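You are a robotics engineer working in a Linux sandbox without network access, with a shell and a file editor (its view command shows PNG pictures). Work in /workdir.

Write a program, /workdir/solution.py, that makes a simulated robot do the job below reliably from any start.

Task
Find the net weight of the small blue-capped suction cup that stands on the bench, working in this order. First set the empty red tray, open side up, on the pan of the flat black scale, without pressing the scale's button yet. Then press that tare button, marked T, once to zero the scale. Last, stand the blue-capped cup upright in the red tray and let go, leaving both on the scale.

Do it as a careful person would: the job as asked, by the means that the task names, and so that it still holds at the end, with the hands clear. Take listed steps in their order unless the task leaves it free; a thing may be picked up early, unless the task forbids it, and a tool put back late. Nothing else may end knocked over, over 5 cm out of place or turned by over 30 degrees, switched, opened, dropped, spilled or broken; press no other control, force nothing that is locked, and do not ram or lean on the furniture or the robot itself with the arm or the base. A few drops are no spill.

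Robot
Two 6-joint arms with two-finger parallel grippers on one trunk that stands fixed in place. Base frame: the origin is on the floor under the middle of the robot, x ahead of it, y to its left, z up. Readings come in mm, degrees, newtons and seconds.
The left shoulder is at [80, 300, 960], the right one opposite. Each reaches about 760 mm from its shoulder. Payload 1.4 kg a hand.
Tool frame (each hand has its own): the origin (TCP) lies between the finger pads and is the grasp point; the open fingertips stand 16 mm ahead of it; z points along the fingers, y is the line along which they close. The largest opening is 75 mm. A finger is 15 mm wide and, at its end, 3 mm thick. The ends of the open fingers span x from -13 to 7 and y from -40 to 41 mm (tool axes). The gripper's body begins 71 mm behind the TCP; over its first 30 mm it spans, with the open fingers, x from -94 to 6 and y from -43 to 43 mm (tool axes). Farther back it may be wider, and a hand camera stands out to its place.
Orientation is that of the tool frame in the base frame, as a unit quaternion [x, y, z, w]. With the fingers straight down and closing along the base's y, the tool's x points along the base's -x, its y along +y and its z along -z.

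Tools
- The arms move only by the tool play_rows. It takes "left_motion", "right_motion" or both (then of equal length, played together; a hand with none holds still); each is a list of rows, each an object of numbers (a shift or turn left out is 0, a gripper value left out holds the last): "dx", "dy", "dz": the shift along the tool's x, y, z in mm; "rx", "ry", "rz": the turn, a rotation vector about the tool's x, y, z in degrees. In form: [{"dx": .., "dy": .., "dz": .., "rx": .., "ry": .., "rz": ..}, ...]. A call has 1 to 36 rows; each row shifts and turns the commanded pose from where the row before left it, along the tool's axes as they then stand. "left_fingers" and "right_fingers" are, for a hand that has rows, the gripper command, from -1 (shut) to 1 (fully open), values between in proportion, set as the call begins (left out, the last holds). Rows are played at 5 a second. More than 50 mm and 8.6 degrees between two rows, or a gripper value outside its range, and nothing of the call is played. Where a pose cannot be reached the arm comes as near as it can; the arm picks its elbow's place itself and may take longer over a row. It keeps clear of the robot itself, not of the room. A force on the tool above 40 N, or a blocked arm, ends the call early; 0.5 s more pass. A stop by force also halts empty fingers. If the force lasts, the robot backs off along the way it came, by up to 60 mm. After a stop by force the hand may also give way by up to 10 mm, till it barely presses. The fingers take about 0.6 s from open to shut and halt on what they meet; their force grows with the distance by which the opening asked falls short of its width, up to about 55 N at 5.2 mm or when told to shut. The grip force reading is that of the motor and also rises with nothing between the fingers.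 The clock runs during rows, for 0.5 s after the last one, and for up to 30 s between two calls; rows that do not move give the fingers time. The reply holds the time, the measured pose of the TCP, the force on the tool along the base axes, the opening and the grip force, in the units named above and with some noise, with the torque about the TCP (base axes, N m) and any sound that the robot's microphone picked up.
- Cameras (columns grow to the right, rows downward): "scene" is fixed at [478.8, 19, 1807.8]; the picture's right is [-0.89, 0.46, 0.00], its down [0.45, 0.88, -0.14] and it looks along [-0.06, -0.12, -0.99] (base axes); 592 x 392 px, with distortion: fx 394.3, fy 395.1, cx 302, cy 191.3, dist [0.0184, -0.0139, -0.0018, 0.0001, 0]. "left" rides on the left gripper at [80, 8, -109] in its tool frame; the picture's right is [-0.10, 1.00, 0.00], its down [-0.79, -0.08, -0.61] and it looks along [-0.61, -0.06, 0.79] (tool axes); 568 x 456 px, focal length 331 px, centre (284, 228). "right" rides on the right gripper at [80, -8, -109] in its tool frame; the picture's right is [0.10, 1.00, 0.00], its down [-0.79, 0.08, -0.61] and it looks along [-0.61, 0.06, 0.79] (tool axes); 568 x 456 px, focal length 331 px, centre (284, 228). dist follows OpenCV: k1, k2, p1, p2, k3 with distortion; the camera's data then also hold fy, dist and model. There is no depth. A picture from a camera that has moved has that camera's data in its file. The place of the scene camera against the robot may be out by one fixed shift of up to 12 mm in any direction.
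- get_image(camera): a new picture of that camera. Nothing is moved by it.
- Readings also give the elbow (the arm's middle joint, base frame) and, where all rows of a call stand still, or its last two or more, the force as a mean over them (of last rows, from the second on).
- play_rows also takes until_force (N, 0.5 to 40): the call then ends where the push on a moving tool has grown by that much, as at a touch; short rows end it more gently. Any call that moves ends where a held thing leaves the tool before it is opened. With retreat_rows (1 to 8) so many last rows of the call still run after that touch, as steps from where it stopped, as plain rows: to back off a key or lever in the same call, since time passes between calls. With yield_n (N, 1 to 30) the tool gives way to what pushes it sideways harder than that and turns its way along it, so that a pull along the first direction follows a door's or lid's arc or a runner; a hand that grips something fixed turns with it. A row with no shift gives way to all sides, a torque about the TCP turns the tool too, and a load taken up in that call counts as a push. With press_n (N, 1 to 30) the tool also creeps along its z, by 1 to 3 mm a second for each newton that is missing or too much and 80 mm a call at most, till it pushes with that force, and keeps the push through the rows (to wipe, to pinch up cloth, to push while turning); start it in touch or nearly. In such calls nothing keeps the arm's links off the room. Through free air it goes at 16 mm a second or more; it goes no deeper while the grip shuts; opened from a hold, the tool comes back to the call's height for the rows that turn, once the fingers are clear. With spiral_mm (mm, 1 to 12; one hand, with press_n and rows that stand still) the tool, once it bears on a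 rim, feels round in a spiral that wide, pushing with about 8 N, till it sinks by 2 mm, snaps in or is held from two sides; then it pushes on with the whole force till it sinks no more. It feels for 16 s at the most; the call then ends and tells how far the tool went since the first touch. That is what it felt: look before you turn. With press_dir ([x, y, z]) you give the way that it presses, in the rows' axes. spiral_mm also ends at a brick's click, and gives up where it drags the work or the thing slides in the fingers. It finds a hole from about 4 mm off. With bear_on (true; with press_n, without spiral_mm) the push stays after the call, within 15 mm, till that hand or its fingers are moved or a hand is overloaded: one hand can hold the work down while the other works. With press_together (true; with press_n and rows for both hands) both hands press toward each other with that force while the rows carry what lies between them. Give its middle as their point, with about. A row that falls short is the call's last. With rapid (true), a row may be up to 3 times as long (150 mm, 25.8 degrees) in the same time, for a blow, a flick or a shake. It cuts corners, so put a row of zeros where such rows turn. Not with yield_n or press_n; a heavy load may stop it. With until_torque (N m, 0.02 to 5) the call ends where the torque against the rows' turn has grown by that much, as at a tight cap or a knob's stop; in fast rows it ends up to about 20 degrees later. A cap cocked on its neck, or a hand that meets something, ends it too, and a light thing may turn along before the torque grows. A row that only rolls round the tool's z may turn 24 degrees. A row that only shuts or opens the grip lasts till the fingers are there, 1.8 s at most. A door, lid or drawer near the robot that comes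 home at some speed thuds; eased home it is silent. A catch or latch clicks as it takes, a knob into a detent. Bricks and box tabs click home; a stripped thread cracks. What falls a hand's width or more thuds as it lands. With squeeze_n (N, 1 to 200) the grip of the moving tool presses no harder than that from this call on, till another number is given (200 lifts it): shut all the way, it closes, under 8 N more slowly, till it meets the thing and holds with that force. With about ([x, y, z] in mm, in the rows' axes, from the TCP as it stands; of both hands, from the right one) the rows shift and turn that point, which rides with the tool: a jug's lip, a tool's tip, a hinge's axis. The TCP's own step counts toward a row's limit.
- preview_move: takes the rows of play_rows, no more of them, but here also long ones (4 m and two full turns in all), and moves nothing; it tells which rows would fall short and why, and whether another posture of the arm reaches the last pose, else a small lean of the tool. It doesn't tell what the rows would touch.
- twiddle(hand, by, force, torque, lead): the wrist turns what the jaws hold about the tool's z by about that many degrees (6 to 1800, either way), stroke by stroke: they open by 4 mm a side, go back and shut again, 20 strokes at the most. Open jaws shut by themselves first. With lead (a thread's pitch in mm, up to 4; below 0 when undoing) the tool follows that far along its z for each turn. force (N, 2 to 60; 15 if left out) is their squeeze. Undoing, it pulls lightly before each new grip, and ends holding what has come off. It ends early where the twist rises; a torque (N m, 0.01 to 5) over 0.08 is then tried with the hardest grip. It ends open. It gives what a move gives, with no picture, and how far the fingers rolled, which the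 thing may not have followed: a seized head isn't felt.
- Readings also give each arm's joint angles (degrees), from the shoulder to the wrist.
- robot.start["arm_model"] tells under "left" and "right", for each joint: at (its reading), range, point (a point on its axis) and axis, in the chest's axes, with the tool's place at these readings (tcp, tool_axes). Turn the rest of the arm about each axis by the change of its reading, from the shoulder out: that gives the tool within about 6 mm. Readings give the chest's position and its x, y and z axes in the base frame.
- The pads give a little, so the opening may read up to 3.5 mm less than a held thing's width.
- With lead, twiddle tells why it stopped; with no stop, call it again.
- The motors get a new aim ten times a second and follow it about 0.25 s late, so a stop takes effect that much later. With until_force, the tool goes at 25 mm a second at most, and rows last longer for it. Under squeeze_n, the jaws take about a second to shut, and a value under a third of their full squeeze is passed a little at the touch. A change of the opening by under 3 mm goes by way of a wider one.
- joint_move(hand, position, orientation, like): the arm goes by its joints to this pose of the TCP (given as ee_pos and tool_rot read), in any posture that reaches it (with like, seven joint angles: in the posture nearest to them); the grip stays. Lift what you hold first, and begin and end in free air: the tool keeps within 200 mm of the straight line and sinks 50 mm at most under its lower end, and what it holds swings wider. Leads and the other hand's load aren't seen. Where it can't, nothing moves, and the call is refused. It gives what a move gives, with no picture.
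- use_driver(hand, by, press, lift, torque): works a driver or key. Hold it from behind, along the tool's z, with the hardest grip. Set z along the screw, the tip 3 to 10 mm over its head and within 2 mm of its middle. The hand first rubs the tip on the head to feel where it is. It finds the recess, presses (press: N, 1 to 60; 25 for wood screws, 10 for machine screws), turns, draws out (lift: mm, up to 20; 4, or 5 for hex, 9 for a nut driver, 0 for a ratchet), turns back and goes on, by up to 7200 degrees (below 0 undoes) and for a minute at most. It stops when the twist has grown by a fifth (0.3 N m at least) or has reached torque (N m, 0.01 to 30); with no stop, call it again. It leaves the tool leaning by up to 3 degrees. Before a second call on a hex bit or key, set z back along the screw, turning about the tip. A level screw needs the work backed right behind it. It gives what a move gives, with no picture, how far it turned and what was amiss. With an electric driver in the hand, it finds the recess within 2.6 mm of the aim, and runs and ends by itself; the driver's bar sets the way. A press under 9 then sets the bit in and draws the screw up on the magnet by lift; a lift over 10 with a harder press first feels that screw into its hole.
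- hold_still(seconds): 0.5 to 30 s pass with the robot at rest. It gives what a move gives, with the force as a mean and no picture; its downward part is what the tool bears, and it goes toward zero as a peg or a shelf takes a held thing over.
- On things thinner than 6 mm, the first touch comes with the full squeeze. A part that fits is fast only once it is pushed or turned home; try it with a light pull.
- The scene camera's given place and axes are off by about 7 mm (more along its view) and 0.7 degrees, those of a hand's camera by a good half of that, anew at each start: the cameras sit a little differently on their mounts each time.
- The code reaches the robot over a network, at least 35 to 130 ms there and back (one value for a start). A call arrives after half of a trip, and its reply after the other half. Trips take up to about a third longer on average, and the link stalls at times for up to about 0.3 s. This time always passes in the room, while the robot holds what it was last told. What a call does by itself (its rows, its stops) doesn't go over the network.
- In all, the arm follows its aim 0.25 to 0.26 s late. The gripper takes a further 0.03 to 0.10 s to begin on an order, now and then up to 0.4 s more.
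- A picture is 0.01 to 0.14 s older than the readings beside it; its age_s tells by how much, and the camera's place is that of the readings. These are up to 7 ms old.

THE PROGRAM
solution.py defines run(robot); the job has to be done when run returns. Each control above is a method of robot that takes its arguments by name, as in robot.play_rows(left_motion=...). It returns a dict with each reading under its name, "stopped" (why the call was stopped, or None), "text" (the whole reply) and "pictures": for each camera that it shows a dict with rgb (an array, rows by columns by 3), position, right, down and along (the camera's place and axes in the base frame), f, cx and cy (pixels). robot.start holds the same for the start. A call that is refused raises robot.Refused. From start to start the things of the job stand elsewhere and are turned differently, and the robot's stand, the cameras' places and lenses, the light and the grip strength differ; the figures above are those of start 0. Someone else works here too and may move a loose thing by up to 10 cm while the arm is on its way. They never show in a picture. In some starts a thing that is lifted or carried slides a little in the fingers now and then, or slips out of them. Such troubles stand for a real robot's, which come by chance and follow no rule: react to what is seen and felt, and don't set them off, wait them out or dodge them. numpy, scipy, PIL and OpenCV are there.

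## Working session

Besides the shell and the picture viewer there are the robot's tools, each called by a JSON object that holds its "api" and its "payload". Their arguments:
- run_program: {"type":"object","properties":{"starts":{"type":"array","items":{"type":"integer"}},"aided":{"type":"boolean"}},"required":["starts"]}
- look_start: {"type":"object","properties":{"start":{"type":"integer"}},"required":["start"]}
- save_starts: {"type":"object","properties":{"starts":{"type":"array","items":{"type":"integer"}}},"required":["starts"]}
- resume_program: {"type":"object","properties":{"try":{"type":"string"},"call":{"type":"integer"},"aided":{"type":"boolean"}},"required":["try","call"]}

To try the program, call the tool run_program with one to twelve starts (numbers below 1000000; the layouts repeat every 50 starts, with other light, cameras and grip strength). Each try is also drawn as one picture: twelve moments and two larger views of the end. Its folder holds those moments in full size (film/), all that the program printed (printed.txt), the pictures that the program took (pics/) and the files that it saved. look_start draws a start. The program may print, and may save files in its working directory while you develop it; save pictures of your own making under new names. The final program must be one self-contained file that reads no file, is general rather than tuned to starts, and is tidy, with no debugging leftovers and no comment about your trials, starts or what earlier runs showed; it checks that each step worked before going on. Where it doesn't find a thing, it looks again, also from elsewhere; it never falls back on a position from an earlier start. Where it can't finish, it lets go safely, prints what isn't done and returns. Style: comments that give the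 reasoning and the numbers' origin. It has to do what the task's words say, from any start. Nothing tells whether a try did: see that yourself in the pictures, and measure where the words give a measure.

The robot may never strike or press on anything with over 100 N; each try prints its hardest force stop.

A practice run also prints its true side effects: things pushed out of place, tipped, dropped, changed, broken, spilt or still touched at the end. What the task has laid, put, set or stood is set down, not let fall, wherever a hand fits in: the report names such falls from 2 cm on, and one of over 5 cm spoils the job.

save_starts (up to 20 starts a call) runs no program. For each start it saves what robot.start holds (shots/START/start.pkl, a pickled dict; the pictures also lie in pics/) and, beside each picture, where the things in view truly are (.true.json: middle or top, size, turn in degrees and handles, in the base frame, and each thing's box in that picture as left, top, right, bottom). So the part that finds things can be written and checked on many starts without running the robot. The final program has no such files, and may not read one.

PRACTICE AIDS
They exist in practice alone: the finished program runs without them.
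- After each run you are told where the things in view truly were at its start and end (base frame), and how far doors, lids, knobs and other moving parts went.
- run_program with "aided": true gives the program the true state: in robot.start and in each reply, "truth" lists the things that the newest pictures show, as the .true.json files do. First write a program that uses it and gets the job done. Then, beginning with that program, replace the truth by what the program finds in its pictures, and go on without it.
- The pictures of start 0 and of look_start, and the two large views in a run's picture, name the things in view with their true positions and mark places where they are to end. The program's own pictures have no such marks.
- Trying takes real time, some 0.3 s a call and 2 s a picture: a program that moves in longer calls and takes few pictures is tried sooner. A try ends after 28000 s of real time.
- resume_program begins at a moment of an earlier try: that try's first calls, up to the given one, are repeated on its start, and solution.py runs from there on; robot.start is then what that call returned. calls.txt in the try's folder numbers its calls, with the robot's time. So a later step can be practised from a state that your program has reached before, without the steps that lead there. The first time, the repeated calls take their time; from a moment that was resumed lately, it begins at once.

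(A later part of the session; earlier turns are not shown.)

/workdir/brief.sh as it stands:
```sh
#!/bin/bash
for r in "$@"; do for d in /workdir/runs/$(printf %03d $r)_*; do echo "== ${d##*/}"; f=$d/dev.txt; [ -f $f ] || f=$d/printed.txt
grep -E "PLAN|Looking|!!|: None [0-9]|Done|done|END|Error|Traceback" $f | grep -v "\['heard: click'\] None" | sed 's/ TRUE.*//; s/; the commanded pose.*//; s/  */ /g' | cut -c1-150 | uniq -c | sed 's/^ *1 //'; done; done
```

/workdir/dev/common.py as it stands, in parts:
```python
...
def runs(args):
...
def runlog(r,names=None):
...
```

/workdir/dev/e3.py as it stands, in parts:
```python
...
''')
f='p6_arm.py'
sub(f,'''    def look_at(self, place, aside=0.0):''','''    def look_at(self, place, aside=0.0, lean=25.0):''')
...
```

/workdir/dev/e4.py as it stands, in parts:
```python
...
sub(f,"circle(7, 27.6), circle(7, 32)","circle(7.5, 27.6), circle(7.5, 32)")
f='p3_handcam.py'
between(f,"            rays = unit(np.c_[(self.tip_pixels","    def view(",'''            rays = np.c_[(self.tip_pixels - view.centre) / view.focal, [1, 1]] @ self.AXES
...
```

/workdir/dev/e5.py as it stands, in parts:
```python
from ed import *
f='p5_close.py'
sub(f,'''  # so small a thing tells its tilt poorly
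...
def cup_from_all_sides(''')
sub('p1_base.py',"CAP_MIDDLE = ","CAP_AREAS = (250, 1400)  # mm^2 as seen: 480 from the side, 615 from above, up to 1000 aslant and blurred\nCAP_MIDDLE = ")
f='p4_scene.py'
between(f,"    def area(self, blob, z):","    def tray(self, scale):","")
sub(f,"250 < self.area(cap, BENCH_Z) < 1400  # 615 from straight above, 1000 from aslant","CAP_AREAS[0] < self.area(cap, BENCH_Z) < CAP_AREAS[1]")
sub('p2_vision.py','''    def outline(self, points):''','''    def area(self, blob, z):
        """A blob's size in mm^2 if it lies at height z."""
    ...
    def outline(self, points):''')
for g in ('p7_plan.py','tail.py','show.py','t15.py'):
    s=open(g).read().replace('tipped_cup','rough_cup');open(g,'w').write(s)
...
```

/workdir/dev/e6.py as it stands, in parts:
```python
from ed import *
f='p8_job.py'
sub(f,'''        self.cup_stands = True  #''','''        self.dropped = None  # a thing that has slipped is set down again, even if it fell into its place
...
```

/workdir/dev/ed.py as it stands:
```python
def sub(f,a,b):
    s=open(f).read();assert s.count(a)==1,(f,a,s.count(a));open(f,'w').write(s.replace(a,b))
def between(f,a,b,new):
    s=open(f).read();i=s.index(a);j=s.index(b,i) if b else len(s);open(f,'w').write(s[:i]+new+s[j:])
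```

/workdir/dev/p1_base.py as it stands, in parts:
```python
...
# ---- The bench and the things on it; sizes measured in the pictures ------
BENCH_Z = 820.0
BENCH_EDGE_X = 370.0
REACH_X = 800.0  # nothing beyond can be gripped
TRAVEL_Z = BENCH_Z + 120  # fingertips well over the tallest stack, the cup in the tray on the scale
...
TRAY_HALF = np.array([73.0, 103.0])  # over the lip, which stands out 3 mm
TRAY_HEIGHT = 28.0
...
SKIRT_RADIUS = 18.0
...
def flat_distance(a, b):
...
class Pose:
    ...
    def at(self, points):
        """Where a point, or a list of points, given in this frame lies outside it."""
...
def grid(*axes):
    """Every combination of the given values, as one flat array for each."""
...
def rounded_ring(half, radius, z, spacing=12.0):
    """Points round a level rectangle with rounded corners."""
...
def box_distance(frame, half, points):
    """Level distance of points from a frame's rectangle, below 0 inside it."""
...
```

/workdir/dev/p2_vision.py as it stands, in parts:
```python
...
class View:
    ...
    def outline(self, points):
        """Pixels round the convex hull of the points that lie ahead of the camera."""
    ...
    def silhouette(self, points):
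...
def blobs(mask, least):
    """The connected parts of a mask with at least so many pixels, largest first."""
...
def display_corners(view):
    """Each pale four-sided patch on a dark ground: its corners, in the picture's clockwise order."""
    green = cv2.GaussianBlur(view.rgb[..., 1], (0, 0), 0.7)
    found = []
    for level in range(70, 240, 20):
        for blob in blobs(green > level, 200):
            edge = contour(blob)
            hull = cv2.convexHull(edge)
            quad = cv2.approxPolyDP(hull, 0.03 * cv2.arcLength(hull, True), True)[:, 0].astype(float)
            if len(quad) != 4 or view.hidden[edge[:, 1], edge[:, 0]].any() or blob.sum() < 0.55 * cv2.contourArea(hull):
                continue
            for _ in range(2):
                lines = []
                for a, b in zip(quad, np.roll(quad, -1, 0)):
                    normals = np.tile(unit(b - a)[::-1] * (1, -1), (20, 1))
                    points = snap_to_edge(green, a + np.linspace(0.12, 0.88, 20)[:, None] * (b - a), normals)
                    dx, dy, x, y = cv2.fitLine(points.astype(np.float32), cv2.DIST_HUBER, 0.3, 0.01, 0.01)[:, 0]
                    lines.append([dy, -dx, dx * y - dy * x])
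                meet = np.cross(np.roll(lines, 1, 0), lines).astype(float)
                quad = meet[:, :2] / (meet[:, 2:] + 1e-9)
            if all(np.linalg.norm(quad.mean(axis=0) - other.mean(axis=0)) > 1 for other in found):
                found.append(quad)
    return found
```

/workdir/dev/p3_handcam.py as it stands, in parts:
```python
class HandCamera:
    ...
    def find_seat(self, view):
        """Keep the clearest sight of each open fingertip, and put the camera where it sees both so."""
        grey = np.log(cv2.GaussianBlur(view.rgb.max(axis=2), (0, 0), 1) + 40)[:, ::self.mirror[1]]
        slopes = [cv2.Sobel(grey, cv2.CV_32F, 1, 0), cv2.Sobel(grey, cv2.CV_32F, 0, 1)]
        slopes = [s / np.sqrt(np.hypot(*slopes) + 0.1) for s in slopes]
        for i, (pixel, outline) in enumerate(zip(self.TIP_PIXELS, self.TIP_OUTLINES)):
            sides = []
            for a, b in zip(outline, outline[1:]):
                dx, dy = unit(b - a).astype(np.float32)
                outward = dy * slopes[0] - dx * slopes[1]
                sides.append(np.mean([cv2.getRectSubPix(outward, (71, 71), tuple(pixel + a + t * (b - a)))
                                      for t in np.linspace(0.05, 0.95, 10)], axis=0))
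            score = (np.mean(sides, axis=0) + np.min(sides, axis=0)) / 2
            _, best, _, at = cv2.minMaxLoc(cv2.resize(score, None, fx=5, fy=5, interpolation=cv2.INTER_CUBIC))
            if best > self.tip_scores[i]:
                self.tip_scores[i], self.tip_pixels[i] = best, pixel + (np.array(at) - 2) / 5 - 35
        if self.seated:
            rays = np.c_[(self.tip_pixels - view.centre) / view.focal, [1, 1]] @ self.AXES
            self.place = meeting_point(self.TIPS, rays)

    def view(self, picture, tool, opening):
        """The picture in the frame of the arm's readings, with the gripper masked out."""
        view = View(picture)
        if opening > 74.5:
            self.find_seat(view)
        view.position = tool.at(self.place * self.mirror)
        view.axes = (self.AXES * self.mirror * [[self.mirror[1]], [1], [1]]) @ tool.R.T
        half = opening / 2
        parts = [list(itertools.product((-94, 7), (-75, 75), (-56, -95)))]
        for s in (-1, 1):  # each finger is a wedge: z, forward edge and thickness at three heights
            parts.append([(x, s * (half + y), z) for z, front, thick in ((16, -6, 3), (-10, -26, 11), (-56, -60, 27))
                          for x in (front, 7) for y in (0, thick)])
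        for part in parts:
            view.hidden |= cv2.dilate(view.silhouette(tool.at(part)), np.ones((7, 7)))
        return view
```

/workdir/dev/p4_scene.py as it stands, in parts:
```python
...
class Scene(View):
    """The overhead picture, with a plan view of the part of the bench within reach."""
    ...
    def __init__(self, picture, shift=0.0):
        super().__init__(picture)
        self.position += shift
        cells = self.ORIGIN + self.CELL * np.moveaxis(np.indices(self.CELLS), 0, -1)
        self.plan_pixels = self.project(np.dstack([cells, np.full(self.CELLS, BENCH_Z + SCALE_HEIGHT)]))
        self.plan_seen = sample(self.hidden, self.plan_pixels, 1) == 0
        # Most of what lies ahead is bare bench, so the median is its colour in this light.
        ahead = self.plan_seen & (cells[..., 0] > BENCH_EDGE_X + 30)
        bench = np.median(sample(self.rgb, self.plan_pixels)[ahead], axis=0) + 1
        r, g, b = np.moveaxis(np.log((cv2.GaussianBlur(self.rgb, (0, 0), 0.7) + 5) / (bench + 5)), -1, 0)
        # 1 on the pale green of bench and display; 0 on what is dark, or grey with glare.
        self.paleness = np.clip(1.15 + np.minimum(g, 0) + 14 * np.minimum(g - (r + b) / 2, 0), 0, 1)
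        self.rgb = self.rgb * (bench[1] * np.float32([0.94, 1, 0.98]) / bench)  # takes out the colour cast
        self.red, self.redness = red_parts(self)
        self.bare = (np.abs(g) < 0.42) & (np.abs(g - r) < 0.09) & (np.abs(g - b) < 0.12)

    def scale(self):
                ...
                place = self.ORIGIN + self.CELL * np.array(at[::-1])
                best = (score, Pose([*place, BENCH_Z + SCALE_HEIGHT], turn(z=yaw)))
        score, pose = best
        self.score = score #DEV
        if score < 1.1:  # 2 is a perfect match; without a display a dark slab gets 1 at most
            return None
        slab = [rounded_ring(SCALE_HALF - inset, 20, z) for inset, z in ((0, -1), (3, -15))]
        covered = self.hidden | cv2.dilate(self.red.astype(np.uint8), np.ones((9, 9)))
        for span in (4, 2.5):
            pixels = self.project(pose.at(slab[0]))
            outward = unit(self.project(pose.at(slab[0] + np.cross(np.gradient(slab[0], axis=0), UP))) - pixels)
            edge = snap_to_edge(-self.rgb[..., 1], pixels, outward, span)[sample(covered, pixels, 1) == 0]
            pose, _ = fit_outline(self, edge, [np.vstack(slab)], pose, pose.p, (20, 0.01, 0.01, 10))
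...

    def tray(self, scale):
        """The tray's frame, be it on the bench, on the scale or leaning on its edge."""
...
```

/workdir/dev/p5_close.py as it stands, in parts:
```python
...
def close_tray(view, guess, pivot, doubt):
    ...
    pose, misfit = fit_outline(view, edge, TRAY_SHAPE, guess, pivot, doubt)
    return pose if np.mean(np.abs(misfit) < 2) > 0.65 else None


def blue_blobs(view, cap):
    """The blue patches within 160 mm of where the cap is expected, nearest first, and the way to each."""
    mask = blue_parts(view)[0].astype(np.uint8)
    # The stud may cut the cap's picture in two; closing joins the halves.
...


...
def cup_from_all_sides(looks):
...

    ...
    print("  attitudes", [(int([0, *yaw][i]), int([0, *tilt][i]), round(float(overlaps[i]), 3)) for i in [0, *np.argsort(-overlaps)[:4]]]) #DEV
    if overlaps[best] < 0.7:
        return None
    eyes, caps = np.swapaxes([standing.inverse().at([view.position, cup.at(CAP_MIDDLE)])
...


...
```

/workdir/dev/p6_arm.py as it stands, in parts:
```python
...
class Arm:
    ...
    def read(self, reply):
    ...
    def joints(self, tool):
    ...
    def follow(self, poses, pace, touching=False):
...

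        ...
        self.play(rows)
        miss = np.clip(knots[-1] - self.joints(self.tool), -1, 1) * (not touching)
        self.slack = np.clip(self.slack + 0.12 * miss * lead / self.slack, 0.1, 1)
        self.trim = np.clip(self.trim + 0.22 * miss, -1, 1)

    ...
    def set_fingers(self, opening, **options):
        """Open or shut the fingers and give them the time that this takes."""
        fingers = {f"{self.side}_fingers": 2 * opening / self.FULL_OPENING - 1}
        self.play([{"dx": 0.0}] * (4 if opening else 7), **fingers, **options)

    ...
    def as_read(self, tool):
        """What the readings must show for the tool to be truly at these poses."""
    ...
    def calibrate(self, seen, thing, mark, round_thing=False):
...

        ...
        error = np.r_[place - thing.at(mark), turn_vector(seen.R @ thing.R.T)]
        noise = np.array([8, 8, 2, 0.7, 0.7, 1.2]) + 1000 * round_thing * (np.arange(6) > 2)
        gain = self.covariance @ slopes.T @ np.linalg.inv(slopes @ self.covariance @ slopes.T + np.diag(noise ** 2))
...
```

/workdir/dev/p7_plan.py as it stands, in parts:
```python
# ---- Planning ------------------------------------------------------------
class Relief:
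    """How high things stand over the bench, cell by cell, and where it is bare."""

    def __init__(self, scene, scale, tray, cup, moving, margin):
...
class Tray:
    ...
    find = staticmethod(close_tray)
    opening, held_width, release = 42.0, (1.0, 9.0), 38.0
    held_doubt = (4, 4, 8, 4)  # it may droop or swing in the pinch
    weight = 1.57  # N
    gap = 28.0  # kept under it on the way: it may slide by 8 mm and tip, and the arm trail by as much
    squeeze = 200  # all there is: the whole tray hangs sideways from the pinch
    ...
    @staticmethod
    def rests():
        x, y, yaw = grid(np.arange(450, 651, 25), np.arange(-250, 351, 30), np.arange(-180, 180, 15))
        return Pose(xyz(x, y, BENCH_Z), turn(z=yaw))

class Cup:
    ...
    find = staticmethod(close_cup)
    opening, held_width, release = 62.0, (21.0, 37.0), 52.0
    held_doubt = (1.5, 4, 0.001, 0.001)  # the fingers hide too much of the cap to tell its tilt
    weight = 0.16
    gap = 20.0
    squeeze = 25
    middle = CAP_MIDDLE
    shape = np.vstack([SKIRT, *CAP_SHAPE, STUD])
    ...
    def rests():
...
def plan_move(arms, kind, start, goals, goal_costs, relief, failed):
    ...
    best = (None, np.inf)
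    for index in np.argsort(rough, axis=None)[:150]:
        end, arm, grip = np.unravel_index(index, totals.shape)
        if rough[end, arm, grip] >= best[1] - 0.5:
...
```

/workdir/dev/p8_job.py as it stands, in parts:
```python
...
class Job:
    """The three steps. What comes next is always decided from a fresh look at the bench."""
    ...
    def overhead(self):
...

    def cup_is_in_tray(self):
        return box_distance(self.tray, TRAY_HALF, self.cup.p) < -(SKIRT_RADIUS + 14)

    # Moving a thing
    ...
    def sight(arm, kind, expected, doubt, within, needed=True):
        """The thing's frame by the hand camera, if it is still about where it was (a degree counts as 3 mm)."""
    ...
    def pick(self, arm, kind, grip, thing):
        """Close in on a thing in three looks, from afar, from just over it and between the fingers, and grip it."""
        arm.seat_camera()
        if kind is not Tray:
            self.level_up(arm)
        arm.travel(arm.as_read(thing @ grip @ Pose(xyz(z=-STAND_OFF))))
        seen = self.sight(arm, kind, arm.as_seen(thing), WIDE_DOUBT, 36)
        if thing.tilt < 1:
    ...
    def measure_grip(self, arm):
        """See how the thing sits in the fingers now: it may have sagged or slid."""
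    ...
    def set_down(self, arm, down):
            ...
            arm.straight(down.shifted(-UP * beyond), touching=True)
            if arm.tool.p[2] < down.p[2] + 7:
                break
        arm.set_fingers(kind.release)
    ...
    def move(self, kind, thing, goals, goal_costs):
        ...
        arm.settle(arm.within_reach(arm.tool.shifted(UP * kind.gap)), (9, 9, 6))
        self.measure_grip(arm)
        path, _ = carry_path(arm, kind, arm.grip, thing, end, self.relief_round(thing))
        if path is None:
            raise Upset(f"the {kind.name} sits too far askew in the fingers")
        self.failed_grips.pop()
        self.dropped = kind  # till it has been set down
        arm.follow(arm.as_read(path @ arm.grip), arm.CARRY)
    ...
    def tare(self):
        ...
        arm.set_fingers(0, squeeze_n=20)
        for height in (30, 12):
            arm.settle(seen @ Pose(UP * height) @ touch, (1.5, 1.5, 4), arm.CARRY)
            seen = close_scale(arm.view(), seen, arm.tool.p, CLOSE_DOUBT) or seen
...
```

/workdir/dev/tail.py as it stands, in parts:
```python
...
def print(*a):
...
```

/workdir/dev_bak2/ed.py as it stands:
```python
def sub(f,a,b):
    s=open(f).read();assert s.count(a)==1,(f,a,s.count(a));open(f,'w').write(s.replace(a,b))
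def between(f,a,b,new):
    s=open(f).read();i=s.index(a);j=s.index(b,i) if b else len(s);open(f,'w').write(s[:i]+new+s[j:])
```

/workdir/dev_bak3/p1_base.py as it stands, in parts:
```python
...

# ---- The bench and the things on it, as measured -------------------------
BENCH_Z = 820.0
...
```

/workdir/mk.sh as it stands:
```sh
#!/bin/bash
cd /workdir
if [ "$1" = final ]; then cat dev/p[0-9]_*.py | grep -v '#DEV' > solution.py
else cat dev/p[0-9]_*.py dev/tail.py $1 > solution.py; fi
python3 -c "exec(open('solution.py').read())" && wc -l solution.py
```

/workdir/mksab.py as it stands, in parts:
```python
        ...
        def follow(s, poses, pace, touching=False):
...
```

```bash
cd /workdir/dev && python3 - <<'E'
from ed import *
f='p1_base.py'
sub(f,'''BENCH_Z = 820.0
BENCH_EDGE_X = 370.0
''','''BENCH_Z = 820.0
BENCH_EDGE_X = 370.0  # the front edge is here or nearer, as the robot stands
''')
f='p2_vision.py'
sub(f,'''    for level in range(70, 240, 20):
        for blob in blobs(green > level, 200):
''','''    for level in range(70, 240, 20):  # no one threshold suits every light
        for blob in blobs(green > level, 200):
''')
sub(f,'''            if len(quad) != 4 or view.hidden[edge[:, 1], edge[:, 0]].any() or blob.sum() < 0.55 * cv2.contourArea(hull):
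                continue
            for _ in range(2):
''','''            filled = blob.sum() >= 0.55 * cv2.contourArea(hull)  # the digits take up the rest
            if len(quad) != 4 or not filled or view.hidden[edge[:, 1], edge[:, 0]].any():
                continue
            for _ in range(2):  # blur rounds the corners, so they are taken from where the sides meet
''')
f='p3_handcam.py'
sub(f,'''            sides = []
            for a, b in zip(outline, outline[1:]):
''','''            # The outline is slid by up to 35 pixels either way, which is 6 degrees of the mount.
            sides = []
            for a, b in zip(outline, outline[1:]):
''')
sub(f,'''        if opening > 74.5:
''','''        if opening > 74.5:  # fully open
''')
sub(f,'''        parts = [list(itertools.product((-94, 7), (-75, 75), (-56, -95)))]
''','''        parts = [list(itertools.product((-94, 7), (-75, 75), (-56, -95)))]  # the gripper's body and rail
''')
f='p4_scene.py'
sub(f,'''        self.bare = (np.abs(g) < 0.42)''','''        # Bare bench keeps its hue within 10 %, while shadows change its brightness by up to a half.
        self.bare = (np.abs(g) < 0.42)''')
sub(f,'''        for span in (4, 2.5):
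''','''        for span in (4, 2.5):  # pixels; the match is good to a cell and 2 degrees, the edge does better
''')
f='p5_close.py'
sub(f,'''    return pose if np.mean(np.abs(misfit) < 2) > 0.65 else None
''','''    return pose if np.mean(np.abs(misfit) < 2) > 0.65 else None  # glare and shade may spoil a third of the edge
''')
sub(f,'''    """The blue patches within 160 mm of where the cap is expected, nearest first, and the way to each."""
''','''    """The blue patches near where the cap is expected, nearest first, and the way to each.

    Near is 160 mm: 100 by which someone may have moved it, and the errors of sight.
    """
''')
sub(f,'''    if overlaps[best] < 0.7:
''','''    if overlaps[best] < 0.7:  # the right attitude covers all but the blurred edge
''')
f='p6_arm.py'
sub(f,'''        miss = np.clip(knots[-1] - self.joints(self.tool), -1, 1) * (not touching)
''','''        # Friction scatters from move to move, so only a small share of each miss is taken up.
        miss = np.clip(knots[-1] - self.joints(self.tool), -1, 1) * (not touching)
''')
sub(f,'''        """Open or shut the fingers and give them the time that this takes."""
''','''        """Open or shut the fingers; rows at rest give them the 0.6 s to open or 1 s to shut, and their lag."""
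''')
sub(f,'''        noise = np.array([8, 8, 2, 0.7, 0.7, 1.2])''','''        # The scene camera tells place and heading; height and level are those of the bench, and surer.
        noise = np.array([8, 8, 2, 0.7, 0.7, 1.2])''')
f='p7_plan.py'
sub(f,'''# ---- Planning ------------------------------------------------------------
''','''# ---- Planning ------------------------------------------------------------
# Choices are weighed by costs. A cost of 1 is a mild drawback: as bad as 400 mm
# more way, or as a term that has grown to the number it is divided by.
''')
sub(f,'''    opening, held_width, release = 42.0, (1.0, 9.0), 38.0
''','''    opening, release = 42.0, 38.0  # over 15 mm to spare on either side of the wall
    held_width = (1.0, 9.0)  # the wall is 3 mm thick, the lip 6
''')
sub(f,'''    weight = 1.57  # N
''','''    weight = 1.57  # N; the weights serve only to aim the soft arm off
''')
sub(f,'''    opening, held_width, release = 62.0, (21.0, 37.0), 52.0
''','''    opening, release = 62.0, 52.0  # both clear the 36 mm skirt
    held_width = (21.0, 37.0)  # the cap is 28 mm across and the pads give; the stud is 15
''')
sub(f,'''    squeeze = 25
''','''    squeeze = 25  # N: ample for so light a thing
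''')
sub(f,'''    def rests():
        x, y, yaw = grid(np.arange(450, 651, 25)''','''    def rests():
        """Frames on the stretch of bench where it can pass from one grip to another."""
        x, y, yaw = grid(np.arange(450, 651, 25)''')
sub(f,'''    for index in np.argsort(rough, axis=None)[:150]:
''','''    for index in np.argsort(rough, axis=None)[:150]:  # ways are slow to work out, so only for the likeliest
''')
f='p8_job.py'
sub(f,'''        return box_distance(self.tray, TRAY_HALF, self.cup.p) < -(SKIRT_RADIUS + 14)
''','''        return box_distance(self.tray, TRAY_HALF, self.cup.p) < -(SKIRT_RADIUS + 14)  # the floor begins 14 mm in
''')
sub(f,'''        """Close in on a thing in three looks, from afar, from just over it and between the fingers, and grip it."""
''','''        """Close in on a thing in three looks, from afar, from just over it and between the fingers, and grip it.

        Scene camera and arm disagree by under 36 mm, two close looks by under
        12 mm. More than that means that someone has moved the thing.
        """
''')
sub(f,'''            if arm.tool.p[2] < down.p[2] + 7:
''','''            if arm.tool.p[2] < down.p[2] + 7:  # any higher, it is friction that holds the arm up
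''')
sub(f,'''        for height in (30, 12):
''','''        for height in (30, 12):  # the button is small, so the aim is renewed on the way down
''')
E
cd .. && ./mk.sh final && awk 'length>120{print FILENAME": "FNR": "length}' solution.py; sed -n 915,935p solution.py; grep -n -B3 -A1 "^# ----" solution.py | cut -c1-100 | head -70
```

```text
1536 solution.py
        slopes = np.c_[np.c_[nudged.at(place) - place, turn_vector(nudged.R)].T, np.eye(6, 3)]
        error = np.r_[place - thing.at(mark), turn_vector(seen.R @ thing.R.T)]
        # The scene camera tells place and heading; height and level are those of the bench, and surer.
        noise = np.array([8, 8, 2, 0.7, 0.7, 1.2]) + 1000 * round_thing * (np.arange(6) > 2)
        gain = self.covariance @ slopes.T @ np.linalg.inv(slopes @ self.covariance @ slopes.T + np.diag(noise ** 2))
        self.errors += gain @ (error - slopes @ self.errors)
        self.covariance -= gain @ slopes @ self.covariance
        self.calibrated |= not round_thing


# ---- Planning ------------------------------------------------------------
# Choices are weighed by costs. A cost of 1 is a mild drawback: as bad as 400 mm
# more way, or as a term that has grown to the number it is divided by.
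class Relief:
    """How high things stand over the bench, cell by cell, and where it is bare."""

    def __init__(self, scene, scale, tray, cup, moving, margin):
        """`moving` is the frame, tray or cup, that is about to be lifted away; all else grows by `margin`."""
        self.cells = np.dstack([Scene.ORIGIN + Scene.CELL * np.moveaxis(np.indices(Scene.CELLS), 0, -1),
                                np.full(Scene.CELLS, BENCH_Z)])
        pixels = scene.project(self.cells)
15-
16-UP = np.array([0.0, 0.0, 1.0])
17-
18:# ---- The bench and the things on it; sizes measured in the pictures ------
19-BENCH_Z = 820.0
--
53-    """Things are not as the step expected: it has to look again and start anew."""
54-
55-
56:# ---- Geometry ------------------------------------------------------------
57-def xyz(x=0.0, y=0.0, z=0.0):
--
177-DISPLAY_CORNERS = DISPLAY_MIDDLE + np.array([(-1, -1, 0), (-1, 1, 0), (1, 1, 0), (1, -1, 0)]) * 
178-
179-
180:# ---- Pictures ------------------------------------------------------------
181-class View:
--
416-        return view
417-
418-
419:# ---- The scene camera ----------------------------------------------------
420-class Scene(View):
--
529-    return flat @ Pose(xyz(z=height), turn(*np.degrees([aside, -ahead, 0])))
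530-
531-
532:# ---- Close looks with a hand camera --------------------------------------
533-# How far a guess may be off in place, height, tilt and heading: at a first look,
--
690-    return int(text) if text.removeprefix("-").isdigit() else None
691-
692-
693:# ---- An arm --------------------------------------------------------------
694-class Arm:
--
922-        self.calibrated |= not round_thing
923-
924-
925:# ---- Planning ------------------------------------------------------------
926-# Choices are weighed by costs. A cost of 1 is a mild drawback: as bad as 400 mm
--
1183-    return tray @ Pose(xyz(x, y, TRAY_FLOOR), turn(z=yaw)), (np.hypot(x, y) / 25) ** 2
1184-
1185-
1186:# ---- The job -------------------------------------------------------------
1187-class Job:
```

```bash
cd /workdir/dev && python3 - <<'E'
from ed import *
sub('p1_base.py','''# ---- The bench and the things on it; sizes measured in the pictures ------''','''# ---- The bench and the things on it, as measured -------------------------''')
E
cd ..; cat mksab.py; ls dev/*.py | tr '\n' ' '
```

```text
import sys,subprocess
exec(open('dev/common.py').read())
modes={tuple(map(float,[*start(int(a.split(':')[0]))['right_ee_pos'],*start(int(a.split(':')[0]))['left_ee_pos'],*start(int(a.split(':')[0]))['pictures']['scene']['position']])):a.split(':')[1] for a in sys.argv[1:]}
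open('dev/sab.py','w').write(f'''
_MODES = {modes!r}
'''+'''
_run3 = run
def run(robot):
    y = np.r_[robot.start["right_ee_pos"], robot.start["left_ee_pos"], robot.start["pictures"]["scene"]["position"]]
    mode = _MODES[min(_MODES, key=lambda k: np.abs(y - k).sum())]
    print("END mode", mode); once = []
    if mode == "scale": Scene.scale = lambda s: None
    if mode == "tray": Scene.tray = lambda s, c: None
    if mode == "cup": Scene.cups = lambda s: []
    if mode[:4] == "drop":
        kind = Tray if mode[4] == "t" else Cup; share = float(mode[5:]); f = Arm.follow
        def follow(s, poses, pace, touching=False):
            if s.held is kind and poses.p.shape == (25, 3) and not once and poses.p[:, 2].max() > poses.p[0, 2] + 12:
                once.append(1); f(s, poses[:int(25 * share)], pace); s.set_fingers(34); s.set_fingers(75); s.held = None
                s.follow(s.within_reach(s.tool.shifted(UP * 60)), pace); raise Upset("DROPPED")
            f(s, poses, pace, touching)
        Arm.follow = follow
    _run3(robot)
''')
subprocess.run(['./mk.sh','dev/sab.py'])
dev/cal1.py dev/cal2.py dev/cal3.py dev/cal4.py dev/common.py dev/drop.py dev/e1.py dev/e2.py dev/e3.py dev/e4.py dev/e5.py dev/e6.py dev/ed.py dev/fuzz.py dev/kin.py dev/lag.py dev/mem.py dev/p1_base.py dev/p2_vision.py dev/p3_handcam.py dev/p4_scene.py dev/p5_close.py dev/p6_arm.py dev/p7_plan.py dev/p8_job.py dev/probe1.py dev/probe2.py dev/probelib.py dev/replay.py dev/res.py dev/sab.py dev/sheet.py dev/show.py dev/t10.py dev/t11.py dev/t12.py dev/t13.py dev/t14.py dev/t15.py dev/t2.py dev/t20.py dev/t3.py dev/t4.py dev/t5.py dev/t6.py dev/t7.py dev/t8.py dev/t9.py dev/t_plan.py dev/t_scene.py dev/tail.py dev/tips.py dev/tips2.py 
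```

```bash
cd /workdir/dev && python3 - <<'E'
from ed import *
f='p8_job.py'
sub(f,'''        self.measure_grip(arm)
        down = arm.as_read(end @ arm.grip)
''','''        self.measure_grip(arm)
        if kind is Cup and self.tray_has_moved():  # its wall may now be under the cup, which goes back
            arm.follow(arm.as_read(path[::-1] @ arm.grip), arm.CARRY)
            end = thing
        down = arm.as_read(end @ arm.grip)
''')
sub(f,'''    def cup_is_in_tray(self):
''','''    def tray_has_moved(self):
        """Whether red has appeared beside the tray since the survey; an arm over it can only hide red."""
        scene = self.overhead()
        near = scene.silhouette(self.tray.at(rounded_ring(TRAY_HALF + 100, 100, TRAY_HEIGHT)))
        fresh = scene.red & near & ~cv2.dilate(self.scene.red.astype(np.uint8), np.ones((9, 9)))
        print("  fresh red", fresh.sum()) #DEV
        return fresh.sum() > 200  # pixels: what a shift of 20 mm brings along the short side

    def cup_is_in_tray(self):
''')
sub('../mksab.py','''    if mode[:4] == "drop":''','''    if mode == "nocup": Scene.cups = lambda s: []; globals()["possible_cup"] = lambda *a: None
    if mode == "moved":
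        g = Job.tray_has_moved
        Job.tray_has_moved = lambda s: (g(s), once.append(1))[0] or len(once) == 1
    if mode == "refuse":
        def sd(s, arm, down): raise robot.Refused("forced")
        Job.set_down = sd
    if mode[:4] == "drop":''')
sub('../mksab.py','''poses.p[:, 2].max() > poses.p[0, 2] + 12''','''poses.p[-1, 2] > 858''')
E
cd .. && python3 mksab.py 0:nocup 10:moved 8:refuse 2:dropt1.0 5:dropc1.0 27:moved
```

```text
1666 solution.py
```

{"api": "run_program", "payload": {"starts": [0,10,8,2,5,27], "aided": true}}

```text
start 0: the program ran to its end; ended at 180 s after 120 calls; force stops 0; side effects: none; picture: runs/019_start0/film.png
truly, at the start (base frame, mm): red hold tray middle [564.0, 6.0, 834.0], turned -71.0 degrees; check scale pan top [548.0, -340.0, 838.0], turned -90.0 degrees; check scale tare button middle [444.0, -395.0, 839.0], slid to -0.0 (shut 0.0, open 2.0); blue-capped suction cup middle [394.0, -65.0, 841.0], turned 71.0 degrees; red hold tray top [564.0, 6.0, 824.0], turned -71.0 degrees; check scale middle [530.0, -340.0, 829.0], turned -90.0 degrees; spares drawer middle [562.0, -232.0, 701.0], slid to 0.0 (shut 0.0, open 340.0)
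truly, at the end (base frame, mm): red hold tray middle [564.0, 6.0, 834.0], turned -71.0 degrees; check scale pan top [548.0, -340.0, 838.0], turned -90.0 degrees; check scale tare button middle [444.0, -395.0, 839.0], slid to -0.0 (shut 0.0, open 2.0); blue-capped suction cup middle [394.0, -65.0, 841.0], turned 71.0 degrees; red hold tray top [564.0, 6.0, 824.0], turned -71.0 degrees; check scale middle [530.0, -340.0, 829.0], turned -90.0 degrees
truly, parts that move: check scale tare button slides from 0 (shut) to 2 (open) mm: -0 at the start, -0 to -0 on the way, -0 at the end; spares drawer slides from 0 (shut) to 340 (open) mm: 0 at the start, 0 to 0 on the way, 0 at the end; tool drawer slides from 0 (shut) to 340 (open) mm: 0 at the start, 0 to 0 on the way, 0 at the end; emergency stop slides from 0 (shut) to 8 (open) mm: 0 at the start, 0 to 0 on the way, 0 at the end; belt start button slides from 0 (shut) to 4 (open) mm: -0 at the start, -0 to -0 on the way, -0 at the end; belt direction switch turns from 0 (shut) to 60 (open) degrees: 0 at the start, 0 to 0 on the way, 0 at the end; photo-eye switch turns from 0 (shut) to 60 (open) degrees: 0 at the start, 0 to 0 on the way, 0 at the end; belt stop button slides from 0 (shut) to 4 (open) mm: -0 at the start, -0 to -0 on the way, -0 at the end
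END mode nocup
Not done: set the tray on the pan, press the tare button, stand the cup in the tray (the cup is nowhere to be seen).
END calls 120 time 180.2

start 10: the program ran to its end; ended at 193 s after 106 calls; force stops 0; side effects: none; picture: runs/019_start10/film.png
truly, at the start (base frame, mm): red hold tray middle [580.0, -87.0, 834.0], turned -87.0 degrees; check scale pan top [548.0, -337.0, 838.0], turned -90.0 degrees; check scale tare button middle [444.0, -392.0, 839.0], slid to -0.0 (shut 0.0, open 2.0); blue-capped suction cup middle [491.0, 47.0, 841.0], turned 74.0 degrees; red hold tray top [580.0, -87.0, 824.0], turned -87.0 degrees; check scale middle [530.0, -337.0, 829.0], turned -90.0 degrees; spares drawer middle [562.0, -132.0, 701.0], slid to 0.0 (shut 0.0, open 340.0)
truly, at the end (base frame, mm): red hold tray middle [550.0, -340.0, 852.0], turned -180.0 degrees; check scale pan top [548.0, -337.0, 838.0], turned -90.0 degrees; check scale tare button middle [444.0, -392.0, 839.0], slid to -0.0 (shut 0.0, open 2.0); blue-capped suction cup middle [551.0, -334.0, 863.0], turned 49.0 degrees; red hold tray top [550.0, -340.0, 842.0], turned -180.0 degrees; check scale middle [530.0, -337.0, 829.0], turned -90.0 degrees
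truly, parts that move: check scale tare button slides from 0 (shut) to 2 (open) mm: -0 at the start, -0 to 2 on the way, -0 at the end; spares drawer slides from 0 (shut) to 340 (open) mm: 0 at the start, 0 to 0 on the way, 0 at the end; tool drawer slides from 0 (shut) to 340 (open) mm: 0 at the start, 0 to 0 on the way, 0 at the end
END mode moved
Done. The cup's net weight is 16 g.
END calls 106 time 192.5

start 8: the program ran to its end; ended at 57 s after 35 calls; force stops 0; side effects: none; picture: runs/019_start8/film.png
truly, at the start (base frame, mm): red hold tray middle [556.0, -102.0, 834.0], turned -72.0 degrees; check scale pan top [548.0, -355.0, 838.0], turned -90.0 degrees; check scale tare button middle [444.0, -410.0, 839.0], slid to -0.0 (shut 0.0, open 2.0); blue-capped suction cup middle [455.0, 139.0, 841.0], turned -81.0 degrees; red hold tray top [556.0, -102.0, 824.0], turned -72.0 degrees; check scale middle [530.0, -355.0, 829.0], turned -90.0 degrees; spares drawer middle [562.0, -182.0, 701.0], slid to 0.0 (shut 0.0, open 340.0)
truly, at the end (base frame, mm): red hold tray middle [554.0, -344.0, 852.0], turned -175.0 degrees; check scale pan top [548.0, -355.0, 838.0], turned -90.0 degrees; check scale tare button middle [444.0, -410.0, 839.0], slid to -0.0 (shut 0.0, open 2.0); blue-capped suction cup middle [455.0, 139.0, 841.0], turned -81.0 degrees; red hold tray top [554.0, -344.0, 842.0], turned -175.0 degrees; check scale middle [530.0, -355.0, 829.0], turned -90.0 degrees
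truly, parts that move: check scale tare button slides from 0 (shut) to 2 (open) mm: -0 at the start, -0 to -0 on the way, -0 at the end; spares drawer slides from 0 (shut) to 340 (open) mm: 0 at the start, 0 to 0 on the way, 0 at the end; tool drawer slides from 0 (shut) to 340 (open) mm: 0 at the start, 0 to 0 on the way, 0 at the end
END mode refuse
Not done: set the tray on the pan, press the tare button, stand the cup in the tray (forced).
END calls 35 time 56.9

start 2: the program ran to its end; ended at 203 s after 114 calls; force stops 0; side effects: none; picture: runs/019_start2/film.png
truly, at the start (base frame, mm): red hold tray middle [518.0, -106.0, 834.0], turned 86.0 degrees; check scale pan top [548.0, -410.0, 838.0], turned -90.0 degrees; check scale tare button middle [444.0, -465.0, 839.0], slid to -0.0 (shut 0.0, open 2.0); blue-capped suction cup middle [469.0, 19.0, 841.0], turned -94.0 degrees; red hold tray top [518.0, -106.0, 824.0], turned 86.0 degrees; check scale middle [530.0, -410.0, 829.0], turned -90.0 degrees; spares drawer middle [562.0, -232.0, 701.0], slid to 0.0 (shut 0.0, open 340.0)
truly, at the end (base frame, mm): red hold tray middle [552.0, -413.0, 852.0], turned 0.0 degrees; check scale pan top [548.0, -410.0, 838.0], turned -90.0 degrees; check scale tare button middle [444.0, -465.0, 839.0], slid to -0.0 (shut 0.0, open 2.0); blue-capped suction cup middle [556.0, -409.0, 863.0], turned -124.0 degrees; red hold tray top [552.0, -413.0, 842.0], turned 0.0 degrees; check scale middle [530.0, -410.0, 829.0], turned -90.0 degrees
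truly, parts that move: check scale tare button slides from 0 (shut) to 2 (open) mm: -0 at the start, -0 to 2 on the way, -0 at the end; spares drawer slides from 0 (shut) to 340 (open) mm: 0 at the start, 0 to 0 on the way, 0 at the end; tool drawer slides from 0 (shut) to 340 (open) mm: 0 at the start, 0 to 0 on the way, 0 at the end
END mode dropt1.0
Done. The cup's net weight is 16 g.
END calls 114 time 203.0

start 5: the program ran to its end; ended at 168 s after 99 calls; force stops 0; side effects: none; picture: runs/019_start5/film.png
truly, at the start (base frame, mm): red hold tray middle [617.0, -139.0, 834.0], turned -146.0 degrees; check scale pan top [548.0, -376.0, 838.0], turned -90.0 degrees; check scale tare button middle [444.0, -431.0, 839.0], slid to -0.0 (shut 0.0, open 2.0); blue-capped suction cup middle [487.0, 86.0, 841.0], turned 44.0 degrees; red hold tray top [617.0, -139.0, 824.0], turned -146.0 degrees; check scale middle [530.0, -376.0, 829.0], turned -90.0 degrees; spares drawer middle [562.0, -232.0, 701.0], slid to 0.0 (shut 0.0, open 340.0)
truly, at the end (base frame, mm): red hold tray middle [550.0, -377.0, 852.0], turned 179.0 degrees; check scale pan top [548.0, -376.0, 838.0], turned -90.0 degrees; check scale tare button middle [444.0, -431.0, 839.0], slid to -0.0 (shut 0.0, open 2.0); blue-capped suction cup middle [552.0, -376.0, 863.0], turned -4.0 degrees; red hold tray top [550.0, -377.0, 842.0], turned 179.0 degrees; check scale middle [530.0, -376.0, 829.0], turned -90.0 degrees
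truly, parts that move: check scale tare button slides from 0 (shut) to 2 (open) mm: -0 at the start, -0 to 2 on the way, -0 at the end; spares drawer slides from 0 (shut) to 340 (open) mm: 0 at the start, 0 to 0 on the way, 0 at the end; tool drawer slides from 0 (shut) to 340 (open) mm: 0 at the start, 0 to 0 on the way, 0 at the end
END mode dropc1.0
Done. The cup's net weight is 16 g.
END calls 99 time 167.9

start 27: the program ran to its end; ended at 212 s after 116 calls; force stops 0; side effects: none; picture: runs/019_start27/film.png
truly, at the start (base frame, mm): red hold tray middle [598.0, 92.0, 834.0], turned 70.0 degrees; check scale pan top [548.0, -108.0, 838.0], turned -90.0 degrees; check scale tare button middle [444.0, -163.0, 839.0], slid to -0.0 (shut 0.0, open 2.0); blue-capped suction cup middle [545.0, 321.0, 841.0], turned 143.0 degrees; red hold tray top [598.0, 92.0, 824.0], turned 70.0 degrees; check scale middle [530.0, -108.0, 829.0], turned -90.0 degrees; spares drawer middle [562.0, -182.0, 701.0], slid to 0.0 (shut 0.0, open 340.0)
truly, at the end (base frame, mm): red hold tray middle [555.0, -111.0, 852.0], turned 5.0 degrees; check scale pan top [548.0, -108.0, 838.0], turned -90.0 degrees; check scale tare button middle [444.0, -163.0, 839.0], slid to -0.0 (shut 0.0, open 2.0); blue-capped suction cup middle [554.0, -93.0, 863.0], turned 118.0 degrees; red hold tray top [555.0, -111.0, 842.0], turned 5.0 degrees
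truly, parts that move: check scale tare button slides from 0 (shut) to 2 (open) mm: -0 at the start, -0 to 2 on the way, -0 at the end; spares drawer slides from 0 (shut) to 340 (open) mm: 0 at the start, 0 to 0 on the way, 0 at the end; emergency stop slides from 0 (shut) to 8 (open) mm: 0 at the start, 0 to 0 on the way, 0 at the end; belt stop button slides from 0 (shut) to 4 (open) mm: -0 at the start, -0 to -0 on the way, -0 at the end; count reset button slides from 0 (shut) to 4 (open) mm: -0 at the start, -0 to -0 on the way, -0 at the end; belt start button slides from 0 (shut) to 4 (open) mm: -0 at the start, -0 to -0 on the way, -0 at the end; belt direction switch turns from 0 (shut) to 60 (open) degrees: 0 at the start, 0 to 0 on the way, 0 at the end
END mode moved
Done. The cup's net weight is 16 g.
END calls 116 time 211.9
```

```bash
cd /workdir && ./brief.sh 19 | cut -c1-120; grep "fresh red" runs/019_*/dev.txt; cat > dev/t21.py <<'E'
exec(open('dev/common.py').read())
# positive check: consecutive surveys between which the tray was really shifted
for r in runs(['16-18']):
    L=runlog(r,['survey'])
    for a,b in zip(L[1:],L[2:]):
        d=flat_distance(a[3][1].p,b[3][1].p)
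        if d>110: continue
        scene=b[2][0]
        near = scene.silhouette(a[3][1].at(rounded_ring(TRAY_HALF + 100, 100, TRAY_HEIGHT)))
        n=(scene.red & near & ~cv2.dilate(a[2][0].red.astype(np.uint8), np.ones((9, 9)))).sum()
        if d>5 or n>0: print(r,round(d),n,end='; ')
E
python3 dev/t21.py
```

```text
== 019_start0
END mode nocup
      5 Looking again: the cup is nowhere to be seen.
Not done: set the tray on the pan, press the tare button, stand the cup in the tray (the cup is nowhere to be seen).
END calls 120 time 180.2
== 019_start10
END mode moved
PLAN tray right grip [ 0. 96.5 24. ] yaw0.0 tilt21.5 end [ 550.5 -336.6 838. ] yaw-0.2 tilt0.0 2.1s
Looking again: the tray is not where it was seen before.
PLAN tray right grip [ 0. 96.5 24. ] yaw0.0 tilt21.5 end [ 550.5 -336.6 838. ] yaw-0.2 tilt0.0 2.3s
PLAN cup right grip [ 0. 0. 23.] yaw45.0 tilt25.0 end [ 549.3 -339.3 842. ] yaw-44.7 tilt0.0 1.4s
PLAN cup right grip [ 0. 0. 23.] yaw30.0 tilt30.0 end [ 549.3 -339.3 842. ] yaw-29.8 tilt0.0 1.5s
Done. The cup's net weight is 16 g.
END calls 106 time 192.5
== 019_start2
END mode dropt1.0
PLAN tray right grip [ 0. 96.5 24. ] yaw0.0 tilt21.5 end [ 551.5 -404. 838. ] yaw0.7 tilt0.0 3.4s
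Looking again: the tray is not between the fingers.
 !! 21 [] stopped in row 2 (right hand): the held thing left the tool
Looking again: stopped in row 2 (right hand): the held thing left the tool
PLAN tray right grip [-66.5 0. 24. ] yaw-90.0 tilt21.5 end [ 551.5 -404.1 838. ] yaw5.7 tilt0.0 3.0s
Looking again: the tray is not where it was seen before.
PLAN tray right grip [-66.5 0. 24. ] yaw-90.0 tilt21.5 end [ 551.5 -404. 838. ] yaw5.7 tilt0.0 3.3s
Looking again: DROPPED.
PLAN tray right grip [ 0. 96.5 24. ] yaw0.0 tilt21.5 end [ 552. -404.3 838. ] yaw0.7 tilt0.0 2.7s
PLAN cup right grip [ 0. 0. 23.] yaw30.0 tilt20.0 end [ 550.6 -405.9 842. ] yaw-29.2 tilt0.0 1.6s
Done. The cup's net weight is 16 g.
END calls 114 time 203.0
== 019_start27
END mode moved
PLAN tray left grip [-66.5 0. 24. ] yaw-90.0 tilt35.8 end [ 532.2 -107.6 838. ] yaw4.6 tilt0.0 0.8s
      2 PLAN cup left grip [ 0. 0. 23.] yaw0.0 tilt40.0 end [532.8 -94.6 842. ] yaw-40.7 tilt0.0 0.7s
Looking again: the cup is not where it was seen before.
PLAN cup left grip [ 0. 0. 23.] yaw-15.0 tilt40.0 end [532.8 -94.6 842. ] yaw-25.7 tilt0.0 0.9s
Done. The cup's net weight is 16 g.
END calls 116 time 211.9
== 019_start5
END mode dropc1.0
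PLAN tray right grip [ 0. 96.5 24. ] yaw0.0 tilt31.0 end [ 550. -376. 838.] yaw-0.4 tilt0.0 1.9s
PLAN cup right grip [ 0. 0. 23.] yaw45.0 tilt35.0 end [ 548. -377. 842.] yaw-46.0 tilt0.0 1.3s
Looking again: DROPPED.
PLAN cup right grip [ 0. 0. 23.] yaw-15.0 tilt20.0 end [ 548. -377. 842.] yaw-0.9 tilt0.0 1.9s
Done. The cup's net weight is 16 g.
END calls 99 time 167.9
== 019_start8
END mode refuse
PLAN tray right grip [-66.5 0. 24. ] yaw-90.0 tilt21.5 end [ 542.8 -352.8 838. ] yaw5.0 tilt0.0 3.2s
Not done: set the tray on the pan, press the tare button, stand the cup in the tray (forced).
END calls 35 time 56.9
runs/019_start10/dev.txt:  fresh red 0
runs/019_start10/dev.txt:  fresh red 0
runs/019_start2/dev.txt:  fresh red 0
runs/019_start27/dev.txt:  fresh red 0
runs/019_start27/dev.txt:  fresh red 0
runs/019_start5/dev.txt:  fresh red 0
16_53 93 2250; 16_54 82 2681; 16_56 72 3115; 16_57 58 2256; 17_67 34 373; 17_67 68 1411; 17_68 37 753; 17_69 32 651; 17_70 94 3439; 17_70 66 2408; 17_73 61 2151; 17_73 84 2836; 18_75 75 3106; 18_75 62 2672; 18_77 6 0; 18_80 49 2395; 18_84 67 2546; 18_84 20 319; 
```

```bash
cd /workdir && sed -n 8,32p runs/019_start2/dev.txt | cut -c1-230; cat dev/show.py | head -30
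```

```text
  [9] close_scale: [ 530.4 -402.   833.5] yaw-0.2 tilt1.2 d[ 8.5  1.6 -4.5] 0.0s TRUE scale(530,-410,820 y-90 t0)
  calib right [-0.   0.2  0.1  0.3  0.5 -1.1  8.5 -0.6 -1.4]
  [9] read_display: 0 0.0s
     [10] t14.6 r to [ 203.3 -504.9 1000. ] yaw-27.5 tilt10.0 err[ 1.2  0.2 -1.9] F[3.2, -2.1, 1.7] w75.1 lw56
SURVEY [11] t14.6 scale [ 530.5 -404.3  838. ] yaw0.7 tilt0.0 (1.90) tray [ 513.6 -103.   820. ] yaw86.8 tilt0.0 cup [464.   21.8 820. ] yaw0.0 tilt0.0 shift [ 8.5 -0.6 -0. ] TRUE tray(518,-106,820 y86 t0) cup(469,19,820 y-94 t0) 
PLAN tray right grip [ 0.  96.5 24. ] yaw0.0 tilt21.5 end [ 551.5 -404.   838. ] yaw0.7 tilt0.0 3.4s
     [12] t24.0 r to [ 397.7 -133.9  942.6] yaw85.9 tilt21.3 err[ 0.8  1.6 -0.3] F[-6.7, -2.2, -2.0] w75.1 lw129
  [13] close_tray: [ 510.2 -106.2  808.6] yaw86.8 tilt3.9 d[ 1.7 -2.6 -5.6] 0.0s TRUE tray(518,-106,820 y86 t0)
  calib right [ 0.   0.3  0.1  1.4  1.  -1.2  7.4 -3.9 -1.2]
     [14] t26.1 r to [ 415.6 -100.9  874. ] yaw86.8 tilt20.4 err[1.1 1.5 1.6] F[0.0, 0.6, -0.1] w75.1 lw127
     [15] fingers 42.0 -> 41.8 f0.1 at [416.6 -99.2 875.3]
  [16] close_tray: [ 514.2 -107.2  809. ] yaw86.6 tilt3.7 d[ 4.  -1.   0.5] 0.0s TRUE tray(518,-106,820 y86 t0)
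     [17] t29.9 r to [ 419.6 -101.7  839.3] yaw86.6 tilt20.4 err[-0.2 -1.1  0.6] F[0.3, 0.2, 1.3] w41.8 lw137
  [18] close_tray: [ 517.1 -112.8  810.1] yaw86.2 tilt4.0 d[ 2.9 -5.5  1.1] 0.0s TRUE tray(518,-106,820 y86 t0)
  calib right [ 0.   0.2  0.1  2.   1.  -1.2 12.2 -4.9 -0.9]
     [19] fingers 0 -> 2.5 f55.2 at [ 420.2 -103.1  838.7]
     [20] t34.2 r to [ 420.2 -103.1  866.7] yaw86.6 tilt20.4 err[4.2 2.1 3.8] F[-0.2, 1.2, -1.6] w0.0 lw129
  grip [ 0.  96.5 24. ] believed tray [519.2 -98.6 851.2] yaw87.5 tilt0.8 low 849.8
Looking again: the tray is not between the fingers.
   !! 21 [] stopped in row 2 (right hand): the held thing left the tool; the commanded pose is now the measured one
     [21] t35.2 r to [ 424.4 -101.   940. ] yaw86.6 tilt21.2 err[ -0.3   0.2 -67.3] F[-2.2, -0.2, 0.7] w0.0 lw95
Looking again: stopped in row 2 (right hand): the held thing left the tool; the commanded pose is now the measured one.
     [22] t37.0 r to [ 424.1 -100.8  940. ] yaw86.7 tilt21.1 err[-1.7 -1.  -5.2] F[-0.5, 0.5, -1.7] w0.0 lw95
     [23] fingers 75.0 -> 75.0 f0.0 at [ 422.6 -102.   937.6]
     [24] t43.8 r to [ 203.3 -504.9 1000. ] yaw-27.5 tilt10.0 err[-2.   1.6 -2.1] F[3.2, -1.8, 2.7] w75.0 lw56
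exec(open('dev/common.py').read())
import sys
ims=[]
for spec in sys.argv[1:]:
    r,ns=spec.split(':');ns=list(map(int,ns.split(',')))
    for n,name,a,res,tr in runlog(r):
        if n in ns and name!='read_display':
            v=a[0];P=res if isinstance(res,Pose) else a[1] if len(a)>1 else None
            sh={'close_tray':TRAY_SHAPE,'held_tray':TRAY_SHAPE,'close_cup':CAP_SHAPE,'rough_cup':[*CAP_SHAPE,SKIRT,STUD],'close_scale':[DISPLAY_CORNERS,BUTTON+circle(9,0)]}.get(name,[])
            im=draw(v,[v.outline(P.at(s)) for s in sh] if isinstance(P,Pose) else []);cv2.putText(im,f'{r}:{n} {name} {res is not None}',(5,15),0,.5,(255,255,0),1);ims.append(im)
tile(ims,'pics/a.png',min(3,len(ims)))
```

```bash
cd /workdir && ./mk.sh final && awk 'length>120{print FNR": "length}' solution.py; grep -n -E "print\(|open\(|pickle|DEV|truth" solution.py; md5sum solution.py; cp dev/p[0-9]_*.py dev_bak3/
```

```text
1546 solution.py
1516:                print(f"Looking again: {upset}.")
1542:        print(f"Done. The cup's net weight is {job.net_weight()}.")
1544:        print(f"Not done: {job.steps_left()} ({reason}).")
be660a0ed4c54502d7346d430675b538  solution.py
```

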